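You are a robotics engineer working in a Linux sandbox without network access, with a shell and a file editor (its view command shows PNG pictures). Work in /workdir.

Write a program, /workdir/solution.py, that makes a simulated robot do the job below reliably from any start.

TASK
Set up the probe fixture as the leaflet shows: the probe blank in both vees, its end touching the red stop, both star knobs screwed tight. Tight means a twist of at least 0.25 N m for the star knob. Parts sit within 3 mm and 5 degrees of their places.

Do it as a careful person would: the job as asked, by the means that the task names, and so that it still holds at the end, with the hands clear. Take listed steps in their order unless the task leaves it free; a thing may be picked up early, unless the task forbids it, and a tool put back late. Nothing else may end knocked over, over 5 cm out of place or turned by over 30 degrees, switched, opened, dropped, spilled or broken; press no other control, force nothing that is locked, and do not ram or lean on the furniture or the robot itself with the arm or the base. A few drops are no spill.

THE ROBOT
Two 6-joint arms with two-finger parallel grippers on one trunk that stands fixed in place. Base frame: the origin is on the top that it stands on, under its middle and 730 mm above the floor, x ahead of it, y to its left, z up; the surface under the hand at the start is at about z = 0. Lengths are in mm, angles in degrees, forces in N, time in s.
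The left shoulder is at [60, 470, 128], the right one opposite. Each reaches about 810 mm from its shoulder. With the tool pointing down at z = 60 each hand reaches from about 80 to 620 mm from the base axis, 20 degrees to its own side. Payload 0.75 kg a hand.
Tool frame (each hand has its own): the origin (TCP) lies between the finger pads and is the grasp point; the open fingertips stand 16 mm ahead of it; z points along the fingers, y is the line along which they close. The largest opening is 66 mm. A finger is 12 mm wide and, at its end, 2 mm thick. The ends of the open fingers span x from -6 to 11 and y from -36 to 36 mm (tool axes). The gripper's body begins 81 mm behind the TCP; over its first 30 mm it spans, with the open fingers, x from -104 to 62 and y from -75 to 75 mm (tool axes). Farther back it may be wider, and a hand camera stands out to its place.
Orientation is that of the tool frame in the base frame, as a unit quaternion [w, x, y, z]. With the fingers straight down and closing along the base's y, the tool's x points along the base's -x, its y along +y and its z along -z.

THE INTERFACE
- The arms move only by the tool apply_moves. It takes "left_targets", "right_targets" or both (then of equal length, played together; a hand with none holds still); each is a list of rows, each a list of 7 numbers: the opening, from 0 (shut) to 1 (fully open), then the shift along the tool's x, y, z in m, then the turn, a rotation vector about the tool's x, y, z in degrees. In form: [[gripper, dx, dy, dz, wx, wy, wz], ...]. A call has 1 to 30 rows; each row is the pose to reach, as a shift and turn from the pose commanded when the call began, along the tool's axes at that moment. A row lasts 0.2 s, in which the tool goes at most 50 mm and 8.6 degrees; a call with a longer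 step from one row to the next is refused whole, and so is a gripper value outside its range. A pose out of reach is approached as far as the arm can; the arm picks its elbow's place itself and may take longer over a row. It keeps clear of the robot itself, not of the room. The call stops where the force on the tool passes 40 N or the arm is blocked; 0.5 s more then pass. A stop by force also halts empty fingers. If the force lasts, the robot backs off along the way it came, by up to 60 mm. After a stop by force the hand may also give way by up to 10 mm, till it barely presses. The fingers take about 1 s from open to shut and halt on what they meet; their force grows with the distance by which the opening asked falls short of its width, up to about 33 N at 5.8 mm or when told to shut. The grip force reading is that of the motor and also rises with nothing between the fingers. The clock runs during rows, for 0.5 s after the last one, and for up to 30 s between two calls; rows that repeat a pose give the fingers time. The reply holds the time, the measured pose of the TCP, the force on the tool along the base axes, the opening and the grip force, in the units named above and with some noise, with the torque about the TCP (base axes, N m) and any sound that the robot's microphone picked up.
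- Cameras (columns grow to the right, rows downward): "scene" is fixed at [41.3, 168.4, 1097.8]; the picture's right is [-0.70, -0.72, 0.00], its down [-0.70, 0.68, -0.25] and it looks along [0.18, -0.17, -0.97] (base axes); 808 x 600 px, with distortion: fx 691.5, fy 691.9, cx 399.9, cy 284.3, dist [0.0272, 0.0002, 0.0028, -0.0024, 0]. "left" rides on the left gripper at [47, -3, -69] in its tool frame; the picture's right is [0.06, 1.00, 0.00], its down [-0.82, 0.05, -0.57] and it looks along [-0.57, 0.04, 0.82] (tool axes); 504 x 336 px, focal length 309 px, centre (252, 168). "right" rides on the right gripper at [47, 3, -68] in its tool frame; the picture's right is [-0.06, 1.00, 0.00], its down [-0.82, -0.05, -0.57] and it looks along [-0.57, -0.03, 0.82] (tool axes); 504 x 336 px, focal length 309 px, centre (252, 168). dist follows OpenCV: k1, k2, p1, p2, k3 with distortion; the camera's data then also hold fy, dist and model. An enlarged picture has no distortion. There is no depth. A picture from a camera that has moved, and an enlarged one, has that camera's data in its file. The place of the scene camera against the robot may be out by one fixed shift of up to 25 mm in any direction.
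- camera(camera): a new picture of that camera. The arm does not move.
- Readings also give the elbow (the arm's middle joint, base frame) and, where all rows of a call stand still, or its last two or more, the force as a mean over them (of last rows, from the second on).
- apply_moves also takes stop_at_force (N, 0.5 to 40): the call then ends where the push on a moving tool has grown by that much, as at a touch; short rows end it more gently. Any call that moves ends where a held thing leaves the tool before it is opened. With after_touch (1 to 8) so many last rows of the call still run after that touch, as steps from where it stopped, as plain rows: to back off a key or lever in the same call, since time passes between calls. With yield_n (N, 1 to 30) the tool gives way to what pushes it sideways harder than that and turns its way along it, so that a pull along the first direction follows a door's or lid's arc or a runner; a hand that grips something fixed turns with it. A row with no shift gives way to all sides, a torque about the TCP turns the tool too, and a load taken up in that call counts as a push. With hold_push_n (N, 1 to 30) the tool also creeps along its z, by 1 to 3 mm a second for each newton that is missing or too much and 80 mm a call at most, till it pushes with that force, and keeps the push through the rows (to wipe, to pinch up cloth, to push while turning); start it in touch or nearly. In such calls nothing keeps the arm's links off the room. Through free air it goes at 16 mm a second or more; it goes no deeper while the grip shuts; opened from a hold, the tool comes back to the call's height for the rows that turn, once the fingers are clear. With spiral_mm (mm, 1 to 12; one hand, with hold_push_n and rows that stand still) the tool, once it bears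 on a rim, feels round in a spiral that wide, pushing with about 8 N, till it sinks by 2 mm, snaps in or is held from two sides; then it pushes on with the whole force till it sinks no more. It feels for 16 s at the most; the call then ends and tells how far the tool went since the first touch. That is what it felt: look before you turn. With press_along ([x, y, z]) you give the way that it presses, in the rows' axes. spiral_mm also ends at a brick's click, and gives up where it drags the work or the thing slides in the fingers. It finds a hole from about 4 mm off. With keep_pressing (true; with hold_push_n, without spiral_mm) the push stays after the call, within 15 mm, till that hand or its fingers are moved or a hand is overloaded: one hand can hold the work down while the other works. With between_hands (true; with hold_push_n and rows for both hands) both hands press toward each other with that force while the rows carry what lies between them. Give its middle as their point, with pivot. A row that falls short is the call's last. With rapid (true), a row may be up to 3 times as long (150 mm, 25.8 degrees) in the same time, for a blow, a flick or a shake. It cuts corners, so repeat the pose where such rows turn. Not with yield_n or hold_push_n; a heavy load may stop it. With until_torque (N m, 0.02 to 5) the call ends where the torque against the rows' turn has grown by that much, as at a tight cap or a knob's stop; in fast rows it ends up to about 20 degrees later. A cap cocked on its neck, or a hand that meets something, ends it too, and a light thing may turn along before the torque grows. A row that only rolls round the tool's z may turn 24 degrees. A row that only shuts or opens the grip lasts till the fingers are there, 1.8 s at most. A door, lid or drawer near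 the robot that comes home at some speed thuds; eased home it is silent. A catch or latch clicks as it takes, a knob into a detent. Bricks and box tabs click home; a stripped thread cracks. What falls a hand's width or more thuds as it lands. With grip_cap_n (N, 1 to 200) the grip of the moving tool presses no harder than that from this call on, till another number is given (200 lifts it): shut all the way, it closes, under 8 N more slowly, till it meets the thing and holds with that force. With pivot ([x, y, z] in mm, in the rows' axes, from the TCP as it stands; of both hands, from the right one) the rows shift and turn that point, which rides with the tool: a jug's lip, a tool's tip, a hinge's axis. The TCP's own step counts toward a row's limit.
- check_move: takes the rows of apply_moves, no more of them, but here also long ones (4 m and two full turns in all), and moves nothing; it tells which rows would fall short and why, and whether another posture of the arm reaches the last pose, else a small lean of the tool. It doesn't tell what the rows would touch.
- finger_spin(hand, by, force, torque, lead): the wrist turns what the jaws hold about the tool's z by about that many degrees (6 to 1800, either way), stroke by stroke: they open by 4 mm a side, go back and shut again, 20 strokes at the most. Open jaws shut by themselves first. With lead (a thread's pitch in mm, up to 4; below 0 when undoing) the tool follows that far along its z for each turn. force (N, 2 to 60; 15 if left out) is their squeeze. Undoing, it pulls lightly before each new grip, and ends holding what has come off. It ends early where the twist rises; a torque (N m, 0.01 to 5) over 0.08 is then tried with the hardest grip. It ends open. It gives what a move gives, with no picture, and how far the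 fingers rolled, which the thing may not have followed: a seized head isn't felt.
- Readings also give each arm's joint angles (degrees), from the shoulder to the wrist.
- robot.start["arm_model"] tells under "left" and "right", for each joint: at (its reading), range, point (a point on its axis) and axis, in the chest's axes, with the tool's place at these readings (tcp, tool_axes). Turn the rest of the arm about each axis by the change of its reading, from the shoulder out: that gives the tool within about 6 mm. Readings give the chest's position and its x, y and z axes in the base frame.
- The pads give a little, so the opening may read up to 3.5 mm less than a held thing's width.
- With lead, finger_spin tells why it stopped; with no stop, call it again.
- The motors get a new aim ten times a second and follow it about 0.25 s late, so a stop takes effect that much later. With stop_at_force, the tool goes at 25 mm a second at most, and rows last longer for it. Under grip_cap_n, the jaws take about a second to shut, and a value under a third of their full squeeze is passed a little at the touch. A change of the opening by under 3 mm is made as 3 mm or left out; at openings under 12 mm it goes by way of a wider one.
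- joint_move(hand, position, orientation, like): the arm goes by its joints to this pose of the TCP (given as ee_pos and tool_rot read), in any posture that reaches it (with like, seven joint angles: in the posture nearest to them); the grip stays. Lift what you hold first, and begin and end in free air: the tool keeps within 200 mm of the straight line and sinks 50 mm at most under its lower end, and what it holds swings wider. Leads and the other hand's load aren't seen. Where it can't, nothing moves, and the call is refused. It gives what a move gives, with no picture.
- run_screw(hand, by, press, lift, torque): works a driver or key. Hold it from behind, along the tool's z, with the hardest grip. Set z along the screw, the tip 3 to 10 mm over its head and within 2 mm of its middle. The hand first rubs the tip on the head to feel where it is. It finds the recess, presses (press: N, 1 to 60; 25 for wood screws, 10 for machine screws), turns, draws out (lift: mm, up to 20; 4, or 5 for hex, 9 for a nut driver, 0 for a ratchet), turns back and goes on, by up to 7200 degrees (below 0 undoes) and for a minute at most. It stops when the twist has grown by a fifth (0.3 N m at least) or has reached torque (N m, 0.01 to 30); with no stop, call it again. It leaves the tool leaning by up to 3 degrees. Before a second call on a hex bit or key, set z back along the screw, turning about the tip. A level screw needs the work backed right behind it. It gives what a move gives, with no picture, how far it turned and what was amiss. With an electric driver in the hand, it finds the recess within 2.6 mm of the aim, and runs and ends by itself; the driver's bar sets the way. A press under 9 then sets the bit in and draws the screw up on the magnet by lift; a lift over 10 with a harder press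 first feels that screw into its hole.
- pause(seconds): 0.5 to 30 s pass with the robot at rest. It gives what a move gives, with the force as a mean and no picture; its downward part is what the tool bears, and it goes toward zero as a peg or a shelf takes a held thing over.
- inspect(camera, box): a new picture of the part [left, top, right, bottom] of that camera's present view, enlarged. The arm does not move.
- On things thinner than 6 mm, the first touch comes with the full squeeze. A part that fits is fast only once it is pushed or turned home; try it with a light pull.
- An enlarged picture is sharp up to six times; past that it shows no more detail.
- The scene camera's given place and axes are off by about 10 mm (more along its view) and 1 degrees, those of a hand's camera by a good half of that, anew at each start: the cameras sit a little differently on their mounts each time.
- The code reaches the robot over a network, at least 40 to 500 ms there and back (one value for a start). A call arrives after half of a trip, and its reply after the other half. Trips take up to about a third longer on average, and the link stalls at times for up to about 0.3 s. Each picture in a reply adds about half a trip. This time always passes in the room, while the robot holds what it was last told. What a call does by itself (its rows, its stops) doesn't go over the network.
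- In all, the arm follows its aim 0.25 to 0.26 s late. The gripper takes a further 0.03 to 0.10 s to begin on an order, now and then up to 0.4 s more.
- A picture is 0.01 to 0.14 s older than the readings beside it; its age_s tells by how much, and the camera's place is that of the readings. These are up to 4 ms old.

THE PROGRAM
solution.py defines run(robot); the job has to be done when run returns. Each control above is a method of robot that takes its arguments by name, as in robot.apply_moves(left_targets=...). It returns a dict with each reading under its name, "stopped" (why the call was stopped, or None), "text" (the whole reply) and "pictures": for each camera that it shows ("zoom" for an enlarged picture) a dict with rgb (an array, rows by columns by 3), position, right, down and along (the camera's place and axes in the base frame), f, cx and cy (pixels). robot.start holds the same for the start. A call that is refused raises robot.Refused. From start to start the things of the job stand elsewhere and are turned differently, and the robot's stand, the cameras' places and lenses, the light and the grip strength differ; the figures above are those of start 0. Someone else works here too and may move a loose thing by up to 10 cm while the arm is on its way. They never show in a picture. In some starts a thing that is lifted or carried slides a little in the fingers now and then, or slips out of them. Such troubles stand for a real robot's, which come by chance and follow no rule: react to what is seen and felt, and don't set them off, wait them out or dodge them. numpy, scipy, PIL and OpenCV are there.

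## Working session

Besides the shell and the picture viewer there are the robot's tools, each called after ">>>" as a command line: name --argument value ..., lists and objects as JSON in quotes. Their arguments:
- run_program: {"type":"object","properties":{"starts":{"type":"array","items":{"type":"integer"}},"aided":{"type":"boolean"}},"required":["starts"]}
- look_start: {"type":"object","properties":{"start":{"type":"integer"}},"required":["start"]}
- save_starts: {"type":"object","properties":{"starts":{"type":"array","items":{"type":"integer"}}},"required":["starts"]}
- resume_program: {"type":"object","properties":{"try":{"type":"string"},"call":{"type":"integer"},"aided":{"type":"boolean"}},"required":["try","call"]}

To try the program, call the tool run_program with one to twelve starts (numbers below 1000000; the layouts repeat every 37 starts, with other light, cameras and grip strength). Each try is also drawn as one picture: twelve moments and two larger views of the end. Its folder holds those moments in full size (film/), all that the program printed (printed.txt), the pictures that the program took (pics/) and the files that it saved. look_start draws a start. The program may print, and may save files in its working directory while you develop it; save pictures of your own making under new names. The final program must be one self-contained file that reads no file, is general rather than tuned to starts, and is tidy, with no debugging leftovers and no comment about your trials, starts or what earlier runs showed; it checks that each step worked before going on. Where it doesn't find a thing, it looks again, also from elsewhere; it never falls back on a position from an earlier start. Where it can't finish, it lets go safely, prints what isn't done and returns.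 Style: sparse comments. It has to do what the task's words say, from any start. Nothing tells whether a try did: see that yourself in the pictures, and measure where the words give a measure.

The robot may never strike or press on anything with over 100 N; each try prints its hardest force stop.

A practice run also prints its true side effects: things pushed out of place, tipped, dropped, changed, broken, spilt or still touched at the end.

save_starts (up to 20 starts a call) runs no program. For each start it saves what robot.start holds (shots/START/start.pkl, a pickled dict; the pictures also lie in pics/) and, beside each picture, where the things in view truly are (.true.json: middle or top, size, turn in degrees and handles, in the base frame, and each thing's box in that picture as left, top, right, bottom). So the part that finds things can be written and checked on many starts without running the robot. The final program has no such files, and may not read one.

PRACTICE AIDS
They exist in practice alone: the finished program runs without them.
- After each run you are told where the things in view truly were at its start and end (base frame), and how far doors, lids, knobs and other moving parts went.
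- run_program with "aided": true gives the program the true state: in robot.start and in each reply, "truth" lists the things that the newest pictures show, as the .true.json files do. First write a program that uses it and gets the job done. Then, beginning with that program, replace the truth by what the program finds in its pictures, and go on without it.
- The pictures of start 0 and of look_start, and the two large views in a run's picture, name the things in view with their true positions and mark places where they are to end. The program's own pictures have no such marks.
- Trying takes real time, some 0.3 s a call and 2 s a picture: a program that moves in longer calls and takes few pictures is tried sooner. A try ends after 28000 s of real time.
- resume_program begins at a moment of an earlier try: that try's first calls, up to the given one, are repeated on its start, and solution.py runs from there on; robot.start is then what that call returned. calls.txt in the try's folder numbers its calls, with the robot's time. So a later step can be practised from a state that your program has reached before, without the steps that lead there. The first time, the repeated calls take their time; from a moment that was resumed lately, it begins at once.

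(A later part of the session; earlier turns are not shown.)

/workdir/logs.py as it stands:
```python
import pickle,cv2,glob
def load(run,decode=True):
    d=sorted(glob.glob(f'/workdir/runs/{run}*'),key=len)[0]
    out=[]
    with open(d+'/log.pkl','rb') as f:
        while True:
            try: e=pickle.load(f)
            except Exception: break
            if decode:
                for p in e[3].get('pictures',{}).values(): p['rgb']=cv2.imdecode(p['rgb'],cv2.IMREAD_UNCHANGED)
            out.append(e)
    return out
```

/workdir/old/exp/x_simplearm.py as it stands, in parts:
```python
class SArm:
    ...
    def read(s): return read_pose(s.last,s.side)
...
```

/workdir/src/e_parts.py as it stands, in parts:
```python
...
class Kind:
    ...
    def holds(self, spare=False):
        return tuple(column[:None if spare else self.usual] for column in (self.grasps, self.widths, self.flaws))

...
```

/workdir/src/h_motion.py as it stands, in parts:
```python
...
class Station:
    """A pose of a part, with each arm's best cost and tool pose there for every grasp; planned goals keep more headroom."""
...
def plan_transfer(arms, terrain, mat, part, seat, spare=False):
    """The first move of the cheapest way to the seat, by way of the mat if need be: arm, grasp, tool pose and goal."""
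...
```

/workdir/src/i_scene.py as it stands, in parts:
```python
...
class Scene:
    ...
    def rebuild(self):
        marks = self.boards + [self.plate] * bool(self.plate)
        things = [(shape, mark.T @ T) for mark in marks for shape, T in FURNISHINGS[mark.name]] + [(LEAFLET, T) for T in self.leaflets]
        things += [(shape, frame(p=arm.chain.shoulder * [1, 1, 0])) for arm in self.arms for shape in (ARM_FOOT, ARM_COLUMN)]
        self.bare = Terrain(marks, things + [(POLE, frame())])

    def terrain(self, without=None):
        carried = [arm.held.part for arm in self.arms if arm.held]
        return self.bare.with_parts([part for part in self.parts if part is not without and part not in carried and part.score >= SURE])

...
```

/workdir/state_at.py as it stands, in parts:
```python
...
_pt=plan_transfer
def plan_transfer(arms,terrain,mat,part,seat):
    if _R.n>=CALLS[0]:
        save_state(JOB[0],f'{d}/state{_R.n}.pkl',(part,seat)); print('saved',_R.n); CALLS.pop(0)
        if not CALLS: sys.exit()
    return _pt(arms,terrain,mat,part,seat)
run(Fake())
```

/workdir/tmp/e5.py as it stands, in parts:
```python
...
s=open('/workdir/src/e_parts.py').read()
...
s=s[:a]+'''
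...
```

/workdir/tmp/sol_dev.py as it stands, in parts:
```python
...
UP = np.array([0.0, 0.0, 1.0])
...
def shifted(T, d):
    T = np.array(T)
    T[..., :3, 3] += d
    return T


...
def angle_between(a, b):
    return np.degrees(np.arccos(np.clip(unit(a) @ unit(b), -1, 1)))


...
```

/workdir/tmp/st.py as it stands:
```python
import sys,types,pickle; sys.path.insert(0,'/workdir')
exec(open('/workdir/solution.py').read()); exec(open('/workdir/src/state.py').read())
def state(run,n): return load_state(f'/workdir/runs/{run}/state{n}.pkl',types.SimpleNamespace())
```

>>> run_program --starts '[119,123,124,126,130,131,133,134,135,138,141,142]' --aided false

```text
start 119: the program ran to its end; ended at 1494 s after 845 calls; force stops 0; side effects: none; picture: runs/023_start119/film.png
truly, at the start (base frame, mm): tooling plate middle [309.0, 124.0, 37.0], turned -14.0 degrees; dowel pin middle [245.0, 340.0, 24.0], turned -90.0 degrees; dowel pin middle [276.0, 285.0, 24.0], turned -36.0 degrees; dowelled vee block middle [455.0, 299.0, 18.0], turned -110.0 degrees; heel post middle [441.0, -134.0, 31.0], turned -120.0 degrees; strap clamp middle [223.0, -147.0, 15.0], turned -30.0 degrees; thick washer middle [237.0, -315.0, 19.0], turned -90.0 degrees; dowelled vee block middle [330.0, 261.0, 20.0], turned 19.0 degrees; heel post middle [346.0, -190.0, 31.0], turned -26.0 degrees; strap clamp middle [226.0, -231.0, 15.0], turned 69.0 degrees; thick washer middle [237.0, -355.0, 19.0], turned -90.0 degrees; end stop middle [443.0, -225.0, 31.0], turned -69.0 degrees; height setter middle [337.0, -148.0, 26.0], turned -108.0 degrees; probe blank middle [395.0, 365.0, 31.0], turned -90.0 degrees; star knob middle [434.0, -371.0, 22.0], turned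 -74.0 degrees; star knob middle [347.0, -373.0, 22.0], turned -118.0 degrees
truly, at the end (base frame, mm): tooling plate middle [309.0, 124.0, 37.0], turned -14.0 degrees; dowel pin middle [250.0, 95.0, 23.0], turned 90.0 degrees; dowel pin middle [347.0, 71.0, 23.0], turned -44.0 degrees; dowelled vee block middle [352.0, 87.0, 33.0], turned 166.0 degrees; strap clamp middle [263.0, 148.0, 51.0], turned -14.0 degrees; thick washer middle [362.0, 128.0, 58.0], turned -121.0 degrees; dowelled vee block middle [255.0, 112.0, 33.0], turned -14.0 degrees; heel post middle [369.0, 158.0, 32.0], turned 150.0 degrees; strap clamp middle [361.0, 124.0, 51.0], turned -14.0 degrees; end stop middle [410.0, 73.0, 32.0], turned -52.0 degrees; height setter middle [214.0, 178.0, 27.0], turned -119.0 degrees; probe blank middle [303.0, 99.0, 43.0], turned -14.0 degrees; star knob middle [264.0, 152.0, 73.0], turned -36.0 degrees; star knob middle [362.0, 128.0, 73.0], turned -164.0 degrees; vee block board middle [315.0, 365.0, 17.0], turned -90.0 degrees; black hose middle [311.0, 547.0, 4.0]
The probe fixture is set up.
t 1494 cpu 192 MB 287 []

start 123: the program ran to its end; ended at 1576 s after 856 calls; force stops 0; side effects: none; picture: runs/023_start123/film.png
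truly, at the start (base frame, mm): tooling plate middle [254.0, 104.0, 37.0], turned 28.0 degrees; dowel pin middle [281.0, 475.0, 24.0], turned 49.0 degrees; dowel pin middle [274.0, 333.0, 24.0], turned -9.0 degrees; dowel pin middle [283.0, 363.0, 24.0], turned -178.0 degrees; dowelled vee block middle [456.0, 409.0, 18.0], turned 155.0 degrees; heel post middle [456.0, -229.0, 11.0], turned 99.0 degrees; strap clamp middle [261.0, -118.0, 13.0], turned 4.0 degrees; thick washer middle [237.0, -315.0, 19.0], turned -90.0 degrees; dowelled vee block middle [330.0, 377.0, 20.0], turned 143.0 degrees; heel post middle [451.0, -305.0, 22.0], turned 173.0 degrees; strap clamp middle [286.0, -220.0, 15.0], turned -90.0 degrees; thick washer middle [237.0, -355.0, 19.0], turned -90.0 degrees; end stop middle [338.0, -148.0, 31.0], turned 117.0 degrees; height setter middle [370.0, -320.0, 26.0], turned 179.0 degrees; probe blank middle [397.0, 379.0, 31.0], turned -89.0 degrees; star knob middle [423.0, -135.0, 22.0], turned -1.0 degrees
truly, at the end (base frame, mm): tooling plate middle [254.0, 104.0, 37.0], turned 28.0 degrees; dowel pin middle [318.0, 90.0, 23.0], turned 154.0 degrees; dowelled vee block middle [221.0, 59.0, 33.0], turned 28.0 degrees; heel post middle [276.0, 170.0, 32.0], turned 39.0 degrees; strap clamp middle [204.0, 93.0, 51.0], turned 28.0 degrees; thick washer middle [202.0, 96.0, 58.0], turned 165.0 degrees; dowelled vee block middle [310.0, 105.0, 33.0], turned 28.0 degrees; heel post middle [187.0, 123.0, 32.0], turned -92.0 degrees; strap clamp middle [292.0, 139.0, 51.0], turned 26.0 degrees; thick washer middle [290.0, 142.0, 58.0], turned 128.0 degrees; end stop middle [363.0, 134.0, 32.0], turned 114.0 degrees; height setter middle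 [147.0, 81.0, 27.0], turned -134.0 degrees; probe blank middle [267.0, 82.0, 43.0], turned -152.0 degrees; star knob middle [202.0, 96.0, 73.0], turned -57.0 degrees; star knob middle [290.0, 143.0, 73.0], turned -78.0 degrees; vee block board middle [317.0, 378.0, 17.0], turned -89.0 degrees
The probe fixture is set up.
t 1576 cpu 200 MB 288 ['542 the strap clamp is no longer where it was']

start 124: the program ran to its end; ended at 1303 s after 791 calls; force stops 0; side effects: none; picture: runs/023_start124/film.png
truly, at the start (base frame, mm): tooling plate middle [280.0, 90.0, 37.0], turned 39.0 degrees; dowel pin middle [279.0, 466.0, 24.0], turned 59.0 degrees; dowel pin middle [256.0, 488.0, 24.0], turned -104.0 degrees; dowel pin middle [241.0, 251.0, 24.0], turned -32.0 degrees; dowelled vee block middle [349.0, 438.0, 20.0], turned 116.0 degrees; heel post middle [452.0, -189.0, 22.0], turned 62.0 degrees; strap clamp middle [212.0, -117.0, 12.0], turned -37.0 degrees; thick washer middle [237.0, -315.0, 19.0], turned -90.0 degrees; heel post middle [356.0, -176.0, 31.0], turned 4.0 degrees; strap clamp middle [286.0, -220.0, 15.0], turned -90.0 degrees; thick washer middle [237.0, -355.0, 19.0], turned -90.0 degrees; end stop middle [321.0, -334.0, 31.0], turned 70.0 degrees; height setter middle [376.0, -379.0, 26.0], turned -87.0 degrees; probe blank middle [395.0, 365.0, 31.0], turned -90.0 degrees; star knob middle [364.0, -279.0, 22.0], turned 91.0 degrees; star knob middle [428.0, -378.0, 22.0], turned -155.0 degrees
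truly, at the end (base frame, mm): tooling plate middle [280.0, 90.0, 37.0], turned 39.0 degrees; dowel pin middle [345.0, 89.0, 23.0], turned -122.0 degrees; dowelled vee block middle [334.0, 102.0, 33.0], turned 39.0 degrees; heel post middle [211.0, 96.0, 32.0], turned -158.0 degrees; strap clamp middle [311.0, 132.0, 51.0], turned 40.0 degrees; dowelled vee block middle [257.0, 39.0, 33.0], turned 39.0 degrees; heel post middle [289.0, 159.0, 32.0], turned 56.0 degrees; strap clamp middle [233.0, 69.0, 51.0], turned 40.0 degrees; end stop middle [381.0, 140.0, 32.0], turned 60.0 degrees; height setter middle [180.0, 47.0, 27.0], turned -32.0 degrees; probe blank middle [296.0, 71.0, 43.0], turned -141.0 degrees; star knob middle [308.0, 135.0, 73.0], turned 104.0 degrees; star knob middle [230.0, 72.0, 73.0], turned -135.0 degrees; vee block board middle [315.0, 365.0, 17.0], turned -90.0 degrees; black hose middle [311.0, 547.0, 4.0]; clamp board middle [315.0, -255.0, 12.0], turned -90.0 degrees
The probe fixture is set up.
t 1303 cpu 183 MB 286 []

start 126: the program ran to its end; ended at 1303 s after 807 calls; force stops 0; side effects: none; picture: runs/023_start126/film.png
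truly, at the start (base frame, mm): tooling plate middle [256.0, 1.0, 37.0], turned -156.0 degrees; dowel pin middle [285.0, 487.0, 24.0], turned -126.0 degrees; dowel pin middle [213.0, 458.0, 24.0], turned -145.0 degrees; dowel pin middle [286.0, 287.0, 24.0], turned 65.0 degrees; dowel pin middle [288.0, 225.0, 4.0], turned 10.0 degrees; dowelled vee block middle [346.0, 449.0, 20.0], turned 31.0 degrees; heel post middle [371.0, -143.0, 31.0], turned -98.0 degrees; strap clamp middle [292.0, -142.0, 15.0], turned 96.0 degrees; thick washer middle [237.0, -315.0, 19.0], turned -90.0 degrees; dowelled vee block middle [453.0, 344.0, 18.0], turned -98.0 degrees; heel post middle [248.0, -275.0, 31.0], turned -33.0 degrees; strap clamp middle [286.0, -220.0, 15.0], turned -90.0 degrees; thick washer middle [237.0, -355.0, 19.0], turned -90.0 degrees; end stop middle [402.0, -366.0, 31.0], turned 176.0 degrees; height setter middle [378.0, -235.0, 26.0], turned 68.0 degrees; probe blank middle [395.0, 365.0, 31.0], turned -90.0 degrees
truly, at the end (base frame, mm): tooling plate middle [256.0, 1.0, 37.0], turned -156.0 degrees; dowel pin middle [193.0, 19.0, 23.0], turned 148.0 degrees; dowelled vee block middle [292.0, 44.0, 33.0], turned 24.0 degrees; heel post middle [229.0, -63.0, 32.0], turned -43.0 degrees; strap clamp middle [307.0, 10.0, 51.0], turned -157.0 degrees; thick washer middle [309.0, 5.0, 58.0], turned -165.0 degrees; dowelled vee block middle [200.0, 4.0, 33.0], turned -156.0 degrees; heel post middle [321.0, -23.0, 32.0], turned 18.0 degrees; strap clamp middle [215.0, -31.0, 51.0], turned -156.0 degrees; thick washer middle [217.0, -34.0, 58.0], turned -13.0 degrees; end stop middle [145.0, -21.0, 32.0], turned 142.0 degrees; height setter middle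 [364.0, 16.0, 27.0], turned 87.0 degrees; probe blank middle [245.0, 24.0, 43.0], turned -156.0 degrees; star knob middle [217.0, -35.0, 73.0], turned -120.0 degrees; star knob middle [309.0, 6.0, 73.0], turned 47.0 degrees; vee block board middle [315.0, 365.0, 17.0], turned -90.0 degrees
The probe fixture is set up.
t 1303 cpu 189 MB 285 []

start 130: the program ran to its end; ended at 1511 s after 829 calls; force stops 0; side effects: none; picture: runs/023_start130/film.png
truly, at the start (base frame, mm): tooling plate middle [368.0, 50.0, 37.0], turned -49.0 degrees; dowel pin middle [326.0, 370.0, 24.0], turned 52.0 degrees; dowel pin middle [319.0, 442.0, 24.0], turned -42.0 degrees; dowel pin middle [288.0, 264.0, 24.0], turned 118.0 degrees; dowel pin middle [295.0, 290.0, 24.0], turned -90.0 degrees; dowelled vee block middle [363.0, 457.0, 20.0], turned 171.0 degrees; heel post middle [332.0, -373.0, 22.0], turned -14.0 degrees; strap clamp middle [341.0, -150.0, 15.0], turned -93.0 degrees; thick washer middle [284.0, -298.0, 19.0], turned -93.0 degrees; dowelled vee block middle [348.0, 285.0, 20.0], turned 7.0 degrees; heel post middle [337.0, -250.0, 31.0], turned 66.0 degrees; strap clamp middle [294.0, -201.0, 15.0], turned 71.0 degrees; thick washer middle [282.0, -337.0, 19.0], turned -93.0 degrees; end stop middle [476.0, -367.0, 31.0], turned 13.0 degrees; height setter middle [540.0, -228.0, 12.0], turned 98.0 degrees; probe blank middle [445.0, 365.0, 31.0], turned -90.0 degrees
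truly, at the end (base frame, mm): tooling plate middle [368.0, 50.0, 37.0], turned -49.0 degrees; dowelled vee block middle [316.0, 71.0, 33.0], turned -49.0 degrees; heel post middle [437.0, 44.0, 32.0], turned -11.0 degrees; strap clamp middle [345.0, 97.0, 51.0], turned -49.0 degrees; thick washer middle [414.0, 23.0, 58.0], turned -124.0 degrees; dowelled vee block middle [382.0, -4.0, 33.0], turned 131.0 degrees; heel post middle [372.0, 119.0, 32.0], turned -109.0 degrees; strap clamp middle [411.0, 21.0, 51.0], turned -50.0 degrees; thick washer middle [349.0, 99.0, 58.0], turned -120.0 degrees; end stop middle [421.0, -49.0, 32.0], turned 53.0 degrees; height setter middle [322.0, 149.0, 27.0], turned -37.0 degrees; probe blank middle [349.0, 33.0, 43.0], turned -49.0 degrees; star knob middle [414.0, 23.0, 73.0], turned -34.0 degrees; star knob middle [348.0, 99.0, 73.0], turned 108.0 degrees; vee block board middle [365.0, 365.0, 17.0], turned -90.0 degrees; black plug middle [256.0, 529.0, 7.0], turned 90.0 degrees
The probe fixture is set up.
t 1511 cpu 191 MB 285 ['304 no way was found to bring the height setter to its place']

start 131: the program ran to its end; ended at 1465 s after 885 calls; force stops 0; side effects: none; picture: runs/023_start131/film.png
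truly, at the start (base frame, mm): tooling plate middle [301.0, 17.0, 37.0], turned 38.0 degrees; dowel pin middle [226.0, 433.0, 15.0], turned 164.0 degrees; dowel pin middle [276.0, 432.0, 24.0], turned -76.0 degrees; dowel pin middle [327.0, 175.0, 4.0], turned -176.0 degrees; dowel pin middle [307.0, 217.0, 24.0], turned 132.0 degrees; dowelled vee block middle [394.0, 378.0, 20.0], turned -138.0 degrees; heel post middle [468.0, -192.0, 31.0], turned 147.0 degrees; strap clamp middle [262.0, -171.0, 13.0], turned -152.0 degrees; thick washer middle [287.0, -365.0, 19.0], turned -90.0 degrees; dowelled vee block middle [403.0, 250.0, 20.0], turned -89.0 degrees; heel post middle [423.0, -334.0, 31.0], turned -164.0 degrees; strap clamp middle [278.0, -267.0, 15.0], turned -107.0 degrees; thick washer middle [287.0, -405.0, 19.0], turned -90.0 degrees; end stop middle [501.0, -260.0, 22.0], turned 44.0 degrees; height setter middle [433.0, -429.0, 26.0], turned -63.0 degrees; probe blank middle [445.0, 315.0, 31.0], turned -90.0 degrees
truly, at the end (base frame, mm): tooling plate middle [301.0, 17.0, 37.0], turned 38.0 degrees; dowel pin middle [366.0, 15.0, 23.0], turned -131.0 degrees; dowelled vee block middle [355.0, 28.0, 33.0], turned -142.0 degrees; heel post middle [311.0, 86.0, 32.0], turned 116.0 degrees; strap clamp middle [333.0, 58.0, 51.0], turned 40.0 degrees; thick washer middle [330.0, 62.0, 58.0], turned -166.0 degrees; dowelled vee block middle [276.0, -33.0, 33.0], turned -142.0 degrees; heel post middle [232.0, 24.0, 32.0], turned -78.0 degrees; strap clamp middle [254.0, -4.0, 51.0], turned 38.0 degrees; thick washer middle [251.0, 0.0, 58.0], turned 3.0 degrees; end stop middle [403.0, 65.0, 32.0], turned 94.0 degrees; probe blank middle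 [317.0, -2.0, 43.0], turned -142.0 degrees; star knob middle [330.0, 61.0, 73.0], turned 137.0 degrees; star knob middle [251.0, 0.0, 73.0], turned -55.0 degrees; black plug middle [256.0, 479.0, 7.0], turned 90.0 degrees; black hose middle [361.0, 497.0, 4.0]
The probe fixture is set up.
t 1465 cpu 207 MB 281 ['254 the dowel pin is no longer where it was']

start 133: the program ran to its end; ended at 1588 s after 941 calls; force stops 0; side effects: none; picture: runs/023_start133/film.png
truly, at the start (base frame, mm): tooling plate middle [415.0, -22.0, 37.0], turned 109.0 degrees; dowel pin middle [168.0, 402.0, 4.0], turned 70.0 degrees; dowel pin middle [317.0, 368.0, 24.0], turned 46.0 degrees; dowel pin middle [295.0, 290.0, 24.0], turned -90.0 degrees; dowel pin middle [291.0, 195.0, 24.0], turned -17.0 degrees; dowelled vee block middle [492.0, 255.0, 20.0], turned -123.0 degrees; heel post middle [506.0, -253.0, 11.0], turned -42.0 degrees; strap clamp middle [255.0, -231.0, 15.0], turned -13.0 degrees; thick washer middle [287.0, -365.0, 19.0], turned -90.0 degrees; dowelled vee block middle [396.0, 238.0, 20.0], turned 179.0 degrees; heel post middle [320.0, -352.0, 31.0], turned -105.0 degrees; strap clamp middle [336.0, -270.0, 15.0], turned -90.0 degrees; thick washer middle [287.0, -405.0, 19.0], turned -90.0 degrees; end stop middle [506.0, -317.0, 12.0], turned -94.0 degrees; height setter middle [355.0, -226.0, 26.0], turned -84.0 degrees; probe blank middle [445.0, 315.0, 31.0], turned -90.0 degrees
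truly, at the end (base frame, mm): tooling plate middle [415.0, -22.0, 37.0], turned 109.0 degrees; dowel pin middle [439.0, 39.0, 23.0], turned 30.0 degrees; dowelled vee block middle [422.0, 34.0, 33.0], turned -71.0 degrees; heel post middle [353.0, 11.0, 32.0], turned 178.0 degrees; strap clamp middle [386.0, 22.0, 51.0], turned 108.0 degrees; thick washer middle [383.0, 21.0, 58.0], turned 83.0 degrees; dowelled vee block middle [455.0, -61.0, 33.0], turned 109.0 degrees; heel post middle [385.0, -84.0, 32.0], turned -109.0 degrees; strap clamp middle [419.0, -73.0, 51.0], turned 108.0 degrees; thick washer middle [414.0, -74.0, 58.0], turned -80.0 degrees; end stop middle [404.0, 90.0, 32.0], turned -38.0 degrees; height setter middle [420.0, -131.0, 27.0], turned -81.0 degrees; probe blank middle [439.0, -13.0, 43.0], turned 109.0 degrees; star knob middle [383.0, 20.0, 73.0], turned -120.0 degrees; star knob middle [415.0, -75.0, 73.0], turned -117.0 degrees; black plug middle [255.0, 479.0, 7.0], turned 90.0 degrees
The probe fixture is set up.
t 1588 cpu 228 MB 284 []

start 134: the program ran to its end; ended at 1325 s after 817 calls; force stops 0; side effects: none; picture: runs/023_start134/film.png
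truly, at the start (base frame, mm): tooling plate middle [312.0, -3.0, 37.0], turned -30.0 degrees; dowel pin middle [209.0, 397.0, 24.0], turned 1.0 degrees; dowel pin middle [261.0, 332.0, 24.0], turned -61.0 degrees; dowel pin middle [271.0, 265.0, 24.0], turned -161.0 degrees; dowel pin middle [264.0, 180.0, 24.0], turned 36.0 degrees; dowelled vee block middle [441.0, 285.0, 17.0], turned -165.0 degrees; heel post middle [381.0, -232.0, 31.0], turned 4.0 degrees; strap clamp middle [237.0, -186.0, 15.0], turned -121.0 degrees; thick washer middle [230.0, -349.0, 19.0], turned -96.0 degrees; dowelled vee block middle [320.0, 384.0, 20.0], turned -93.0 degrees; heel post middle [444.0, -272.0, 31.0], turned -164.0 degrees; strap clamp middle [231.0, -271.0, 15.0], turned 27.0 degrees; thick washer middle [227.0, -389.0, 19.0], turned -96.0 degrees; end stop middle [382.0, -288.0, 31.0], turned 27.0 degrees; height setter middle [430.0, -193.0, 26.0], turned -34.0 degrees; probe blank middle [379.0, 291.0, 31.0], turned -94.0 degrees
truly, at the end (base frame, mm): tooling plate middle [312.0, -3.0, 37.0], turned -30.0 degrees; dowelled vee block middle [343.0, -49.0, 33.0], turned 151.0 degrees; heel post middle [292.0, 64.0, 32.0], turned 22.0 degrees; strap clamp middle [275.0, 33.0, 51.0], turned -28.0 degrees; thick washer middle [364.0, -13.0, 58.0], turned 119.0 degrees; dowelled vee block middle [256.0, 0.0, 33.0], turned 151.0 degrees; strap clamp middle [363.0, -17.0, 51.0], turned -28.0 degrees; thick washer middle [277.0, 36.0, 58.0], turned 51.0 degrees; end stop middle [396.0, -79.0, 32.0], turned 48.0 degrees; height setter middle [236.0, 75.0, 27.0], turned 24.0 degrees; probe blank middle [300.0, -25.0, 43.0], turned -29.0 degrees; star knob middle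 [364.0, -13.0, 73.0], turned 34.0 degrees; star knob middle [277.0, 37.0, 73.0], turned 159.0 degrees; black hose middle [311.0, 497.0, 4.0]; black plug middle [206.0, 479.0, 7.0], turned 90.0 degrees; clamp board middle [314.0, -297.0, 12.0], turned -96.0 degrees
The probe fixture is set up.
t 1325 cpu 189 MB 287 ['561 the washer cannot be put down as it is held']

start 135: the program ran to its end; ended at 1499 s after 897 calls; force stops 0; side effects: none; picture: runs/023_start135/film.png
truly, at the start (base frame, mm): tooling plate middle [368.0, -77.0, 37.0], turned 136.0 degrees; dowel pin middle [320.0, 311.0, 24.0], turned 159.0 degrees; dowel pin middle [295.0, 290.0, 24.0], turned -90.0 degrees; dowel pin middle [337.0, 240.0, 24.0], turned 41.0 degrees; dowel pin middle [322.0, 132.0, 15.0], turned -116.0 degrees; dowelled vee block middle [370.0, 352.0, 20.0], turned -7.0 degrees; heel post middle [417.0, -243.0, 31.0], turned 19.0 degrees; strap clamp middle [342.0, -267.0, 15.0], turned -91.0 degrees; thick washer middle [291.0, -416.0, 19.0], turned -91.0 degrees; dowelled vee block middle [492.0, 331.0, 20.0], turned -88.0 degrees; heel post middle [530.0, -386.0, 8.0], turned 89.0 degrees; strap clamp middle [263.0, -328.0, 15.0], turned -64.0 degrees; thick washer middle [290.0, -456.0, 19.0], turned -91.0 degrees; end stop middle [480.0, -247.0, 31.0], turned 35.0 degrees; height setter middle [455.0, -488.0, 17.0], turned 22.0 degrees; probe blank middle [445.0, 265.0, 31.0], turned -90.0 degrees
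truly, at the end (base frame, mm): tooling plate middle [368.0, -77.0, 37.0], turned 136.0 degrees; dowel pin middle [361.0, -12.0, 23.0], turned -100.0 degrees; dowelled vee block middle [350.0, -24.0, 33.0], turned 136.0 degrees; heel post middle [370.0, -146.0, 32.0], turned 25.0 degrees; strap clamp middle [395.0, -121.0, 51.0], turned 136.0 degrees; dowelled vee block middle [422.0, -94.0, 33.0], turned 136.0 degrees; heel post middle [299.0, -76.0, 32.0], turned 141.0 degrees; strap clamp middle [323.0, -51.0, 51.0], turned 136.0 degrees; thick washer middle [392.0, -123.0, 58.0], turned -49.0 degrees; end stop middle [306.0, 18.0, 32.0], turned 12.0 degrees; height setter middle [423.0, -171.0, 27.0], turned 76.0 degrees; probe blank middle [385.0, -58.0, 43.0], turned -44.0 degrees; star knob middle [392.0, -124.0, 73.0], turned -4.0 degrees; star knob middle [320.0, -54.0, 73.0], turned -91.0 degrees; black hose middle [361.0, 447.0, 4.0]; black plug middle [255.0, 429.0, 7.0], turned 90.0 degrees
The probe fixture is set up.
t 1498 cpu 195 MB 284 []

start 138: the program ran to its end; ended at 1280 s after 792 calls; force stops 0; side effects: none; picture: runs/023_start138/film.png
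truly, at the start (base frame, mm): tooling plate middle [326.0, 4.0, 37.0], turned 153.0 degrees; dowel pin middle [265.0, 440.0, 24.0], turned -20.0 degrees; dowel pin middle [258.0, 379.0, 24.0], turned 164.0 degrees; dowel pin middle [281.0, 250.0, 24.0], turned 128.0 degrees; dowel pin middle [251.0, 241.0, 13.0], turned -174.0 degrees; dowelled vee block middle [447.0, 352.0, 18.0], turned -52.0 degrees; heel post middle [381.0, -157.0, 31.0], turned 15.0 degrees; strap clamp middle [269.0, -185.0, 15.0], turned -85.0 degrees; thick washer middle [232.0, -338.0, 19.0], turned -85.0 degrees; dowelled vee block middle [329.0, 334.0, 20.0], turned -112.0 degrees; heel post middle [424.0, -234.0, 31.0], turned 40.0 degrees; strap clamp middle [273.0, -239.0, 15.0], turned -85.0 degrees; thick washer middle [235.0, -378.0, 19.0], turned -85.0 degrees; end stop middle [355.0, -232.0, 31.0], turned 158.0 degrees; height setter middle [431.0, -311.0, 26.0], turned 40.0 degrees; probe blank middle [387.0, 368.0, 31.0], turned -85.0 degrees
truly, at the end (base frame, mm): tooling plate middle [326.0, 4.0, 37.0], turned 153.0 degrees; dowel pin middle [300.0, 64.0, 23.0], turned 129.0 degrees; dowel pin middle [390.0, 19.0, 23.0], turned 116.0 degrees; dowelled vee block middle [293.0, 49.0, 33.0], turned 153.0 degrees; heel post middle [259.0, -16.0, 32.0], turned 34.0 degrees; strap clamp middle [275.0, 15.0, 51.0], turned 153.0 degrees; thick washer middle [364.0, -33.0, 58.0], turned 153.0 degrees; dowelled vee block middle [382.0, 4.0, 33.0], turned 153.0 degrees; heel post middle [349.0, -61.0, 32.0], turned 60.0 degrees; strap clamp middle [364.0, -30.0, 51.0], turned 153.0 degrees; thick washer middle [273.0, 11.0, 58.0], turned -58.0 degrees; end stop middle [239.0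, 76.0, 32.0], turned -172.0 degrees; height setter middle [406.0, -70.0, 27.0], turned 71.0 degrees; probe blank middle [337.0, 26.0, 43.0], turned -27.0 degrees; star knob middle [363.0, -34.0, 73.0], turned -149.0 degrees; star knob middle [274.0, 11.0, 73.0], turned 131.0 degrees
The probe fixture is set up.
t 1280 cpu 187 MB 287 []

start 141: the program ran to its end; ended at 1912 s after 960 calls; force stops 0; side effects: none; picture: runs/023_start141/film.png
truly, at the start (base frame, mm): tooling plate middle [279.0, 157.0, 37.0], turned 1.0 degrees; dowel pin middle [241.0, 466.0, 24.0], turned 13.0 degrees; dowel pin middle [279.0, 412.0, 24.0], turned -27.0 degrees; dowel pin middle [245.0, 340.0, 24.0], turned -90.0 degrees; dowel pin middle [283.0, 307.0, 24.0], turned -19.0 degrees; dowelled vee block middle [501.0, 312.0, 11.0], turned 5.0 degrees; heel post middle [456.0, -242.0, 11.0], turned -109.0 degrees; strap clamp middle [235.0, -140.0, 15.0], turned -134.0 degrees; thick washer middle [237.0, -315.0, 19.0], turned -90.0 degrees; dowelled vee block middle [300.0, 262.0, 20.0], turned 92.0 degrees; heel post middle [304.0, -151.0, 31.0], turned -36.0 degrees; strap clamp middle [286.0, -220.0, 15.0], turned -90.0 degrees; thick washer middle [237.0, -355.0, 19.0], turned -90.0 degrees; end stop middle [397.0, -141.0, 31.0], turned -19.0 degrees; height setter middle [399.0, -363.0, 26.0], turned 20.0 degrees; probe blank middle [395.0, 365.0, 31.0], turned -90.0 degrees
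truly, at the end (base frame, mm): tooling plate middle [279.0, 157.0, 37.0], turned 1.0 degrees; dowel pin middle [330.0, 115.0, 23.0], turned -78.0 degrees; dowelled vee block middle [330.0, 132.0, 33.0], turned -179.0 degrees; heel post middle [328.0, 206.0, 32.0], turned 60.0 degrees; strap clamp middle [229.0, 169.0, 51.0], turned 1.0 degrees; thick washer middle [329.0, 174.0, 58.0], turned 106.0 degrees; dowelled vee block middle [229.0, 131.0, 33.0], turned 1.0 degrees; strap clamp middle [329.0, 171.0, 51.0], turned 1.0 degrees; thick washer middle [229.0, 174.0, 58.0], turned 150.0 degrees; end stop middle [390.0, 133.0, 32.0], turned -33.0 degrees; height setter middle [174.0, 186.0, 27.0], turned 43.0 degrees; probe blank middle [280.0, 132.0, 43.0], turned 1.0 degrees; star knob middle [229.0, 174.0, 73.0], turned -81.0 degrees; star knob middle [329.0, 175.0, 73.0], turned -32.0 degrees; vee block board middle [315.0, 365.0, 17.0], turned -90.0 degrees; black hose middle [311.0, 547.0, 4.0]
The probe fixture is set up.
t 1912 cpu 225 MB 326 ['228 the left arm was stopped: stopped in row 10 (left hand): the', '267 the dowel pin cannot be put down as it is held']

start 142: the program ran to its end; ended at 1324 s after 830 calls; force stops 0; side effects: none; picture: runs/023_start142/film.png
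truly, at the start (base frame, mm): tooling plate middle [277.0, -38.0, 37.0], turned 148.0 degrees; dowel pin middle [314.0, 416.0, 24.0], turned 139.0 degrees; dowel pin middle [237.0, 429.0, 24.0], turned 113.0 degrees; dowel pin middle [295.0, 290.0, 24.0], turned -90.0 degrees; dowel pin middle [336.0, 240.0, 24.0], turned -12.0 degrees; dowelled vee block middle [379.0, 184.0, 19.0], turned 20.0 degrees; heel post middle [432.0, -201.0, 31.0], turned 60.0 degrees; thick washer middle [287.0, -365.0, 19.0], turned -90.0 degrees; dowelled vee block middle [487.0, 271.0, 20.0], turned 81.0 degrees; heel post middle [406.0, -257.0, 31.0], turned -177.0 degrees; strap clamp middle [325.0, -211.0, 15.0], turned -68.0 degrees; thick washer middle [287.0, -405.0, 19.0], turned -90.0 degrees; end stop middle [506.0, -303.0, 12.0], turned -97.0 degrees; height setter middle [497.0, -436.0, 17.0], turned 166.0 degrees; probe blank middle [445.0, 315.0, 31.0], turned -90.0 degrees; star knob middle [380.0, -335.0, 22.0], turned -90.0 degrees
truly, at the end (base frame, mm): tooling plate middle [277.0, -38.0, 37.0], turned 148.0 degrees; dowel pin middle [257.0, 24.0, 23.0], turned 75.0 degrees; dowelled vee block middle [248.0, 10.0, 33.0], turned -32.0 degrees; heel post middle [294.0, -105.0, 32.0], turned 79.0 degrees; strap clamp middle [313.0, -75.0, 51.0], turned 148.0 degrees; thick washer middle [225.0, -26.0, 58.0], turned -37.0 degrees; dowelled vee block middle [333.0, -43.0, 33.0], turned -32.0 degrees; heel post middle [209.0, -52.0, 32.0], turned -125.0 degrees; strap clamp middle [227.0, -22.0, 51.0], turned 148.0 degrees; thick washer middle [310.0, -78.0, 58.0], turned -50.0 degrees; end stop middle [197.0, 42.0, 32.0], turned -66.0 degrees; height setter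 middle [350.0, -119.0, 27.0], turned -150.0 degrees; probe blank middle [290.0, -16.0, 43.0], turned -32.0 degrees; star knob middle [226.0, -26.0, 73.0], turned -95.0 degrees; star knob middle [310.0, -79.0, 73.0], turned -33.0 degrees; black plug middle [255.0, 479.0, 7.0], turned 90.0 degrees
The probe fixture is set up.
t 1324 cpu 210 MB 352 []
```

```bash
cd /workdir; ls runs/023_start141 | head -20; cat tr.py | head -30; grep -h -B6 -A3 "MISHAP" runs/023_start130/log.txt runs/023_start134/log.txt runs/023_start141/log.txt | cut -c1-170
```

```text
calls.txt
film
film.png
log.pkl
log.txt
pics
printed.txt
solution.py
"""trace access: in-hand pictures with the plate model overlaid"""
from fits import *
def trace(run):
    d=sorted(glob.glob(f'/workdir/runs/{run}*'),key=len)[0]; out=[]
    with open(d+'/trace.pkl','rb') as f:
        while True:
            try: out.append(pickle.load(f))
            except Exception: return out
def gauges(run):
    R={r['n']:r for r in records(run) if r['where']=='gauge'}
    truth={n:r['true'] for n,name,kw,r in load(run,False) if r.get('true')}
    for t in trace(run):
        if t['name']=='fit' and t['where']=='gauge' and t['n'] in R: yield R[t['n']],t,truth.get(t['n'])
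if __name__=='__main__':
    ims=[]
    for item in sys.argv[1:]:
        if '_' in item: G={t['n']:(r,t) for r,t,_ in gauges(item)}; continue
        r,t=G[int(item)]; kind,(v,),_=opened(r)
        im=draw(v,kind.shape,r['T'],'%s %d'%(r['run'][9:],t['n']))
        v.set_pose(t['cam'])
        X=[circle([*h,PLATE_TOP],5,24)[0] for h in HOLES]+[circle([*h,PLATE_TOP+STUD_TOP],3,24)[0] for h in STUDS]+[circle([*h,PLATE_TOP+STUD_TOP-1],4,24)[0] for h in STUDS]+[circle([*h,PLATE_TOP+16],3.2,24)[0] for h in HOLES[:4] if kind is VEE]
        for u in v.project(apply(t['plate'],np.concatenate(X))):
            if abs(u).max()<2000: cv2.circle(im,tuple(np.round(u*16).astype(int).tolist()),14,(255,60,60),-1,16,4)
        ims.append(im)
    mont(ims,3,'/workdir/tmp/m.png',1)
289|514   in [-0.19  0.84 -4.78] [0.3, -0.1, -1.4]
290|516   down 0 -1 [-0.13 -0.21  1.66] [4.0, -4.1, 2.5]
291|516   gauge 0 [0.8  0.8  0.81] [-0.02  0.01 -0.02] [-0.02 -0.08  0.01] w 27.9
296|523   seated vee block [-0.51 -0.21  0.56] tilt 0.2 [0.9  0.9  0.44 0.27 0.16 0.9 ]
302|537 examine first height setter [ 539.45 -227.28   11.81] tilt 90 score 0.68
304|545 examine height setter [ 539.35 -227.21   11.94] moved [ 0.24  0.31 -0.05] tilt 90 score 0.68 
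304|545 MISHAP no way was found to bring the height setter to its place
309|557 examine first height setter [ 538.99 -227.19   12.09] tilt 90 score 0.68
311|565 examine height setter [ 539.01 -227.21   12.16] moved [-0.34  0.    0.22] tilt 90 score 0.70 
311|565 plan height setter right cost 14.8 tilts 33 30 relay [298.2 -49.   12. ]
--
550|854 plan washer right cost 2.5 tilts 10 10  [277.29  35.96  56.3 ]
553|858   near 40 [-0.19  0.15 -0.05] share 0.73
556|861   near 14 [-0.01  0.08  0.08] share 0.70
558|864   at grasp [ 0.53  0.51 -1.2 ] opening 36
559|865   shut w 20.8 off -0.0 [ 0.1   0.   -0.14]
561|867   gauge 7 [0.72 0.8  0.81] [ 0.15 -0.01  0.91] [ 0.02 -4.76  0.  ] w 20.8
561|867 MISHAP the washer cannot be put down as it is held
563|870   gauge 0 [0.81 0.81 0.81] [-0.29 -0.14  0.25] [ 0.08 -0.08  0.02] w 20.8
566|872   gauge 0 [0.81 0.81 0.81] [-0.24  0.04  0.56] [-0.01 -0.5  -0.  ] w 20.8
569|877   set down -0.44012493328540714 [0.3, -0.4, 2.0]
--
218|429   near 40 [-0.01  0.1  -0.06] share 0.52
221|433   near 14 [-0.   -0.1   0.06] share 0.57
223|437   at grasp [-0.43 -0.08  0.69] opening 22
224|439   shut w 6.6 off 0.4 [-0.13  0.    0.1 ]
226|441   gauge 0 [0.67 0.67 0.67] [-0.02  0.06  0.05] [-0.03  0.21 -0.  ] w 6.6
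227|446 SHORT [] [-49.26  21.68  83.57  -1.71  84.83   5.66] [-1.5, 1.2, -0.4]
228|447 MISHAP the left arm was stopped: stopped in row 10 (left hand): the held thing left the tool; the commanded pose is now the measured one
234|457 examine first dowel pin [327.19 146.18  33.69] tilt 29 score 0.27
236|465 examine dowel pin [327.62 146.43  32.32] moved [-5.28 -3.48 -4.69] tilt 28 score 0.24 
246|490 spot dowel pin 14000 [311. 287.  13.] t90 s0.40 ;
--
256|524 plan dowel pin left cost 1.6 tilts 20 20  [331.65 150.51   8.  ]
259|532   near 40 [ 0.07 -0.05 -0.  ] share 0.67
262|536   near 14 [ 0.04 -0.01 -0.  ] share 0.54
264|540   at grasp [ 0.03 -0.1  -1.19] opening 22
265|541   shut w 7.0 off -0.1 [ 0.    0.   -0.11]
267|544   gauge 0 [0.65 0.65 0.65] [ 0.03 -0.   -0.1 ] [0.01 0.14 0.01] w 6.6
267|544 MISHAP the dowel pin cannot be put down as it is held
269|547   gauge 0 [0.68 0.68 0.68] [-0.01  0.    0.05] [0.02 0.02 0.01] w 6.6
272|551   gauge 0 [0.66 0.66 0.67] [ 0.05 -0.    0.01] [0.02 0.04 0.01] w 6.6
275|557   set down 2.483900747091427 [0.6, -3.7, 0.1]
```

View /workdir/runs/023_start141/film.png

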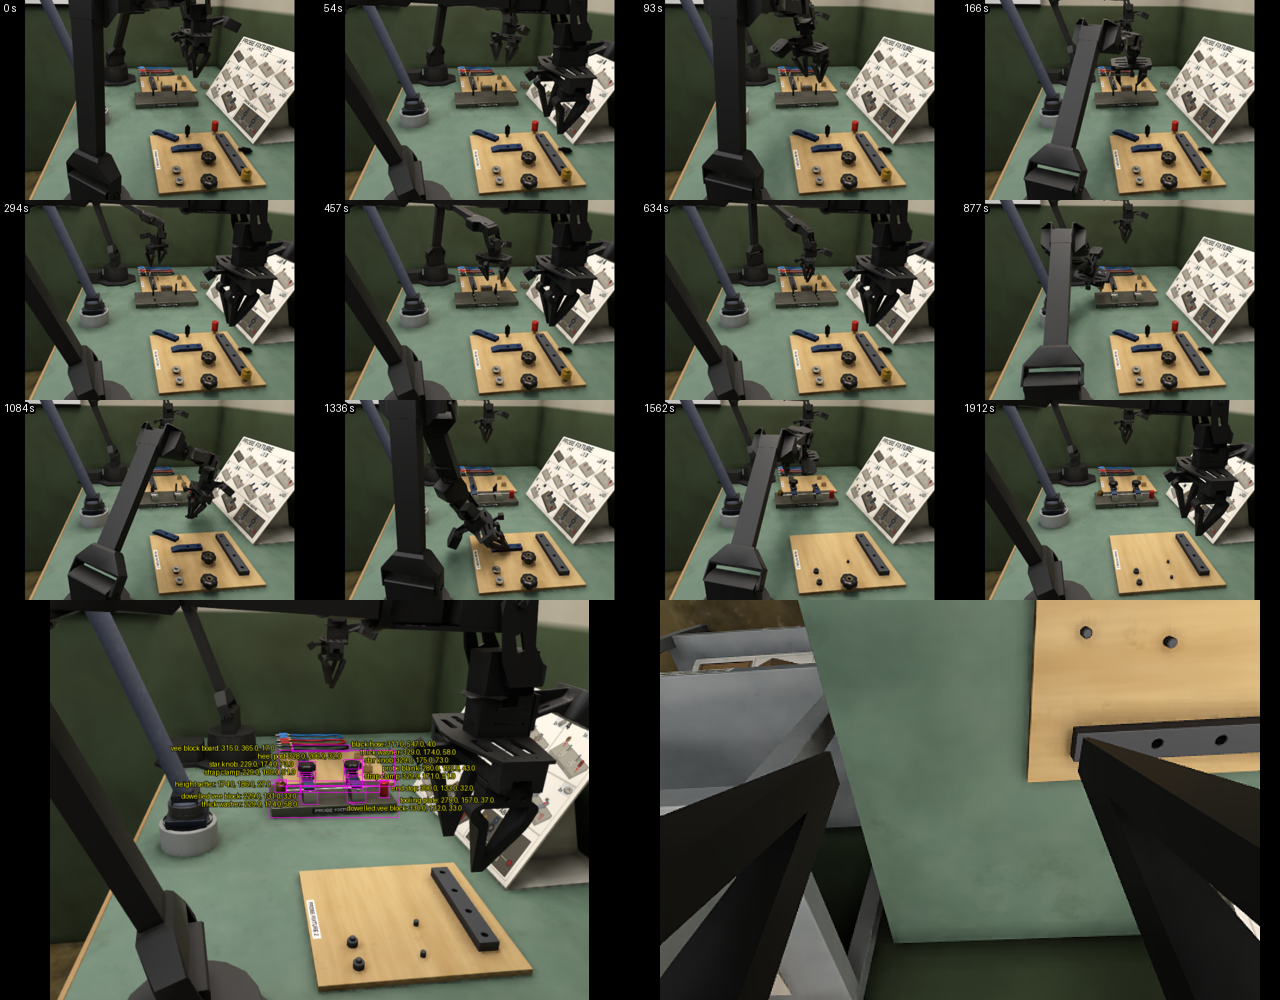

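```bash
cd /workdir && export OMP_NUM_THREADS=1 && sed -i 's/^def plan_transfer(arms,terrain,mat,part,seat):/def plan_transfer(arms,terrain,mat,part,seat,spare=False):/; s/    if _R.n>=CALLS\[0\]:/    if _R.n>=CALLS[0] and not spare:/; s/return _pt(arms,terrain,mat,part,seat)/return _pt(arms,terrain,mat,part,seat,spare)/' state_at.py && (timeout 500 python state_at.py 022_start90 1048 &  timeout 500 python state_at.py 023_start130 304; wait); python fits.py --s=.8 --c=3 023_start130 304 311; awk -F'|' '$1>=311 && $1<=375' runs/023_start130/log.txt | cut -c1-170
```

```text
saved 304
saved 1048
311|565 examine height setter [ 539.01 -227.21   12.16] moved [-0.34  0.    0.22] tilt 90 score 0.70 
311|565 plan height setter right cost 14.8 tilts 33 30 relay [298.2 -49.   12. ]
314|573   near 40 [ 0.   -0.01  0.04] share 0.74
317|577   near 14 [-0.01 -0.02  0.01] share 0.61
319|580   at grasp [ 0.66  0.63 -0.07] opening 30
320|582   shut w 22.6 off -0.6 [-0.05  0.    0.  ]
322|584   gauge 0 [0.77 0.77 0.77] [ 0.06  0.01 -0.36] [0.01 0.05 0.02] w 22.6
325|589   gauge 0 [0.77 0.77 0.77] [ 0.12  0.   -0.25] [-0.01 -0.17 -0.  ] w 22.6
328|595   set down 0.26827653654880024 [-0.4, 0.5, 1.5]
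334|604 examine first height setter [281.46 -54.42  12.11] tilt 90 score 0.67
336|612 examine height setter [281.52 -54.4   12.09] moved [ 1.21 -5.44 -1.18] tilt 90 score 0.69 
336|612 plan height setter left cost 4.4 tilts 45 45  [319.25 148.42  10.  ]
341|623   near 40 [0.   0.02 0.02] share 0.74
344|627   near 14 [-0.02  0.01  0.01] share 0.73
346|630   at grasp [-0.87 -0.43  0.31] opening 38
347|632   shut w 22.6 off 0.1 [ 0.06 -0.    0.07]
349|634   gauge 0 [0.8 0.8 0.8] [-0.19  0.08 -0.66] [-0.16 -0.49 -0.15] w 22.8
352|641   gauge 0 [0.81 0.81 0.82] [ 0.03 -0.    0.12] [0.06 0.36 0.07] w 22.8
353|641   plate agreement 0.84
355|646   over [-0.28 -0.77  0.41]
356|647   in [ 0.09 -0.03  0.51] [0.8, -0.7, 1.4]
357|649   down 0 5 [0.05 0.04 0.43] [1.5, -1.0, 0.3]
358|650   down 0 -1 [0.44 0.04 2.03] [-1.2, -1.1, 4.5]
359|650   gauge 0 [0.82 0.82 0.86] [-0.2  -0.04  0.2 ] [ 0.04 -0.18  0.04] w 22.6
364|659   seated height setter [ 0.29 -0.05  1.15] tilt 0.1 [0.87 0.88 0.82 0.51 0.37 0.87]
370|671 examine end stop [ 476.39 -366.33   30.57] moved [ 0.24  0.27 -0.21] tilt 0 score 0.81 
370|671 plan end stop right cost 0.0 tilts 0 0  [420.15 -49.55  10.  ]
373|676   near 40 [0.07 0.03 0.04] share 0.81
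```

View /workdir/tmp/m.png

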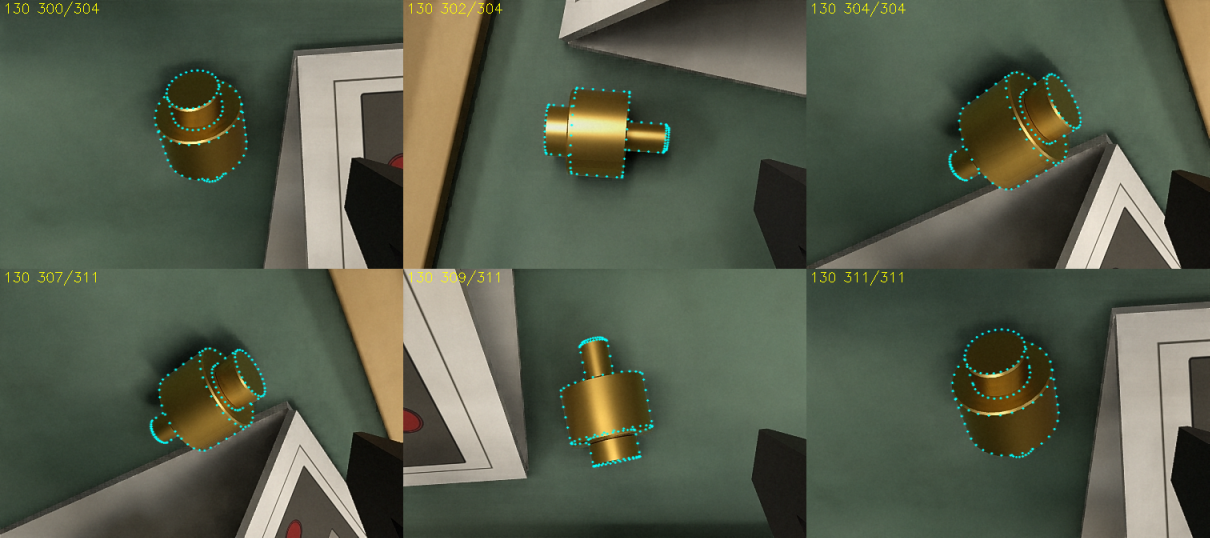

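```bash
cd /workdir && export OMP_NUM_THREADS=1 && cat > tmp/j1.py <<'EOF'
exec(open('/workdir/tmp/st.py').read())
job,(part,seat)=state('023_start130',304)
print(job.leaflets[0], part.T)
L0=job.leaflets[0]
for dy in (-8,-6,-4,-2,0,2,4):
    job.leaflets=[shifted(L0,[0,dy,0])]; job.rebuild(); t=job.terrain(part)
    o=[]
    for spare in (False,True):
        h=part.kind.holds(spare); s=Station(job.arms,t,part,part.T,h)
        g=s.costs[1].argmin(); o.append('n%d best %.1f w%.0f tilt %.0f'%(np.isfinite(s.costs).sum(),s.costs.min(),h[1][g],angle_between(s.tools[1,g][:3,2],-UP)))
    try: t0=time.time(); plan_transfer(job.arms,t,job.mat,part,seat)
    except Mishap as e: print(e)
    print(dy,o,'%.1f s'%(time.time()-t0))
EOF
python tmp/j1.py
```

```text
[[  0.   1.   0. 520.]
 [ -1.   0.   0.   8.]
 [  0.   0.   1.   0.]
 [  0.   0.   0.   1.]] [[  -0.09   -0.1    -0.99  556.39]
 [   0.7     0.71   -0.13 -224.89]
 [   0.71   -0.7    -0.     11.94]
 [   0.      0.      0.      1.  ]]
no way was found to bring the height setter to its place
-8 ['n0 best inf w24 tilt 90', 'n0 best inf w24 tilt 90'] 0.4 s
no way was found to bring the height setter to its place
-6 ['n0 best inf w24 tilt 90', 'n0 best inf w24 tilt 90'] 0.4 s
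no way was found to bring the height setter to its place
-4 ['n0 best inf w24 tilt 90', 'n0 best inf w24 tilt 90'] 0.4 s
no way was found to bring the height setter to its place
-2 ['n0 best inf w24 tilt 90', 'n0 best inf w24 tilt 90'] 0.4 s
no way was found to bring the height setter to its place
0 ['n0 best inf w24 tilt 90', 'n0 best inf w24 tilt 90'] 0.3 s
plan height setter right cost 9.2 tilts 40 50  [319.25 148.42  10.  ]
2 ['n4 best 5.3 w24 tilt 30', 'n5 best 5.3 w24 tilt 30'] 2.0 s
plan height setter right cost 7.8 tilts 45 45  [319.25 148.42  10.  ]
4 ['n6 best 4.3 w24 tilt 33', 'n9 best 4.3 w24 tilt 33'] 0.1 s
```

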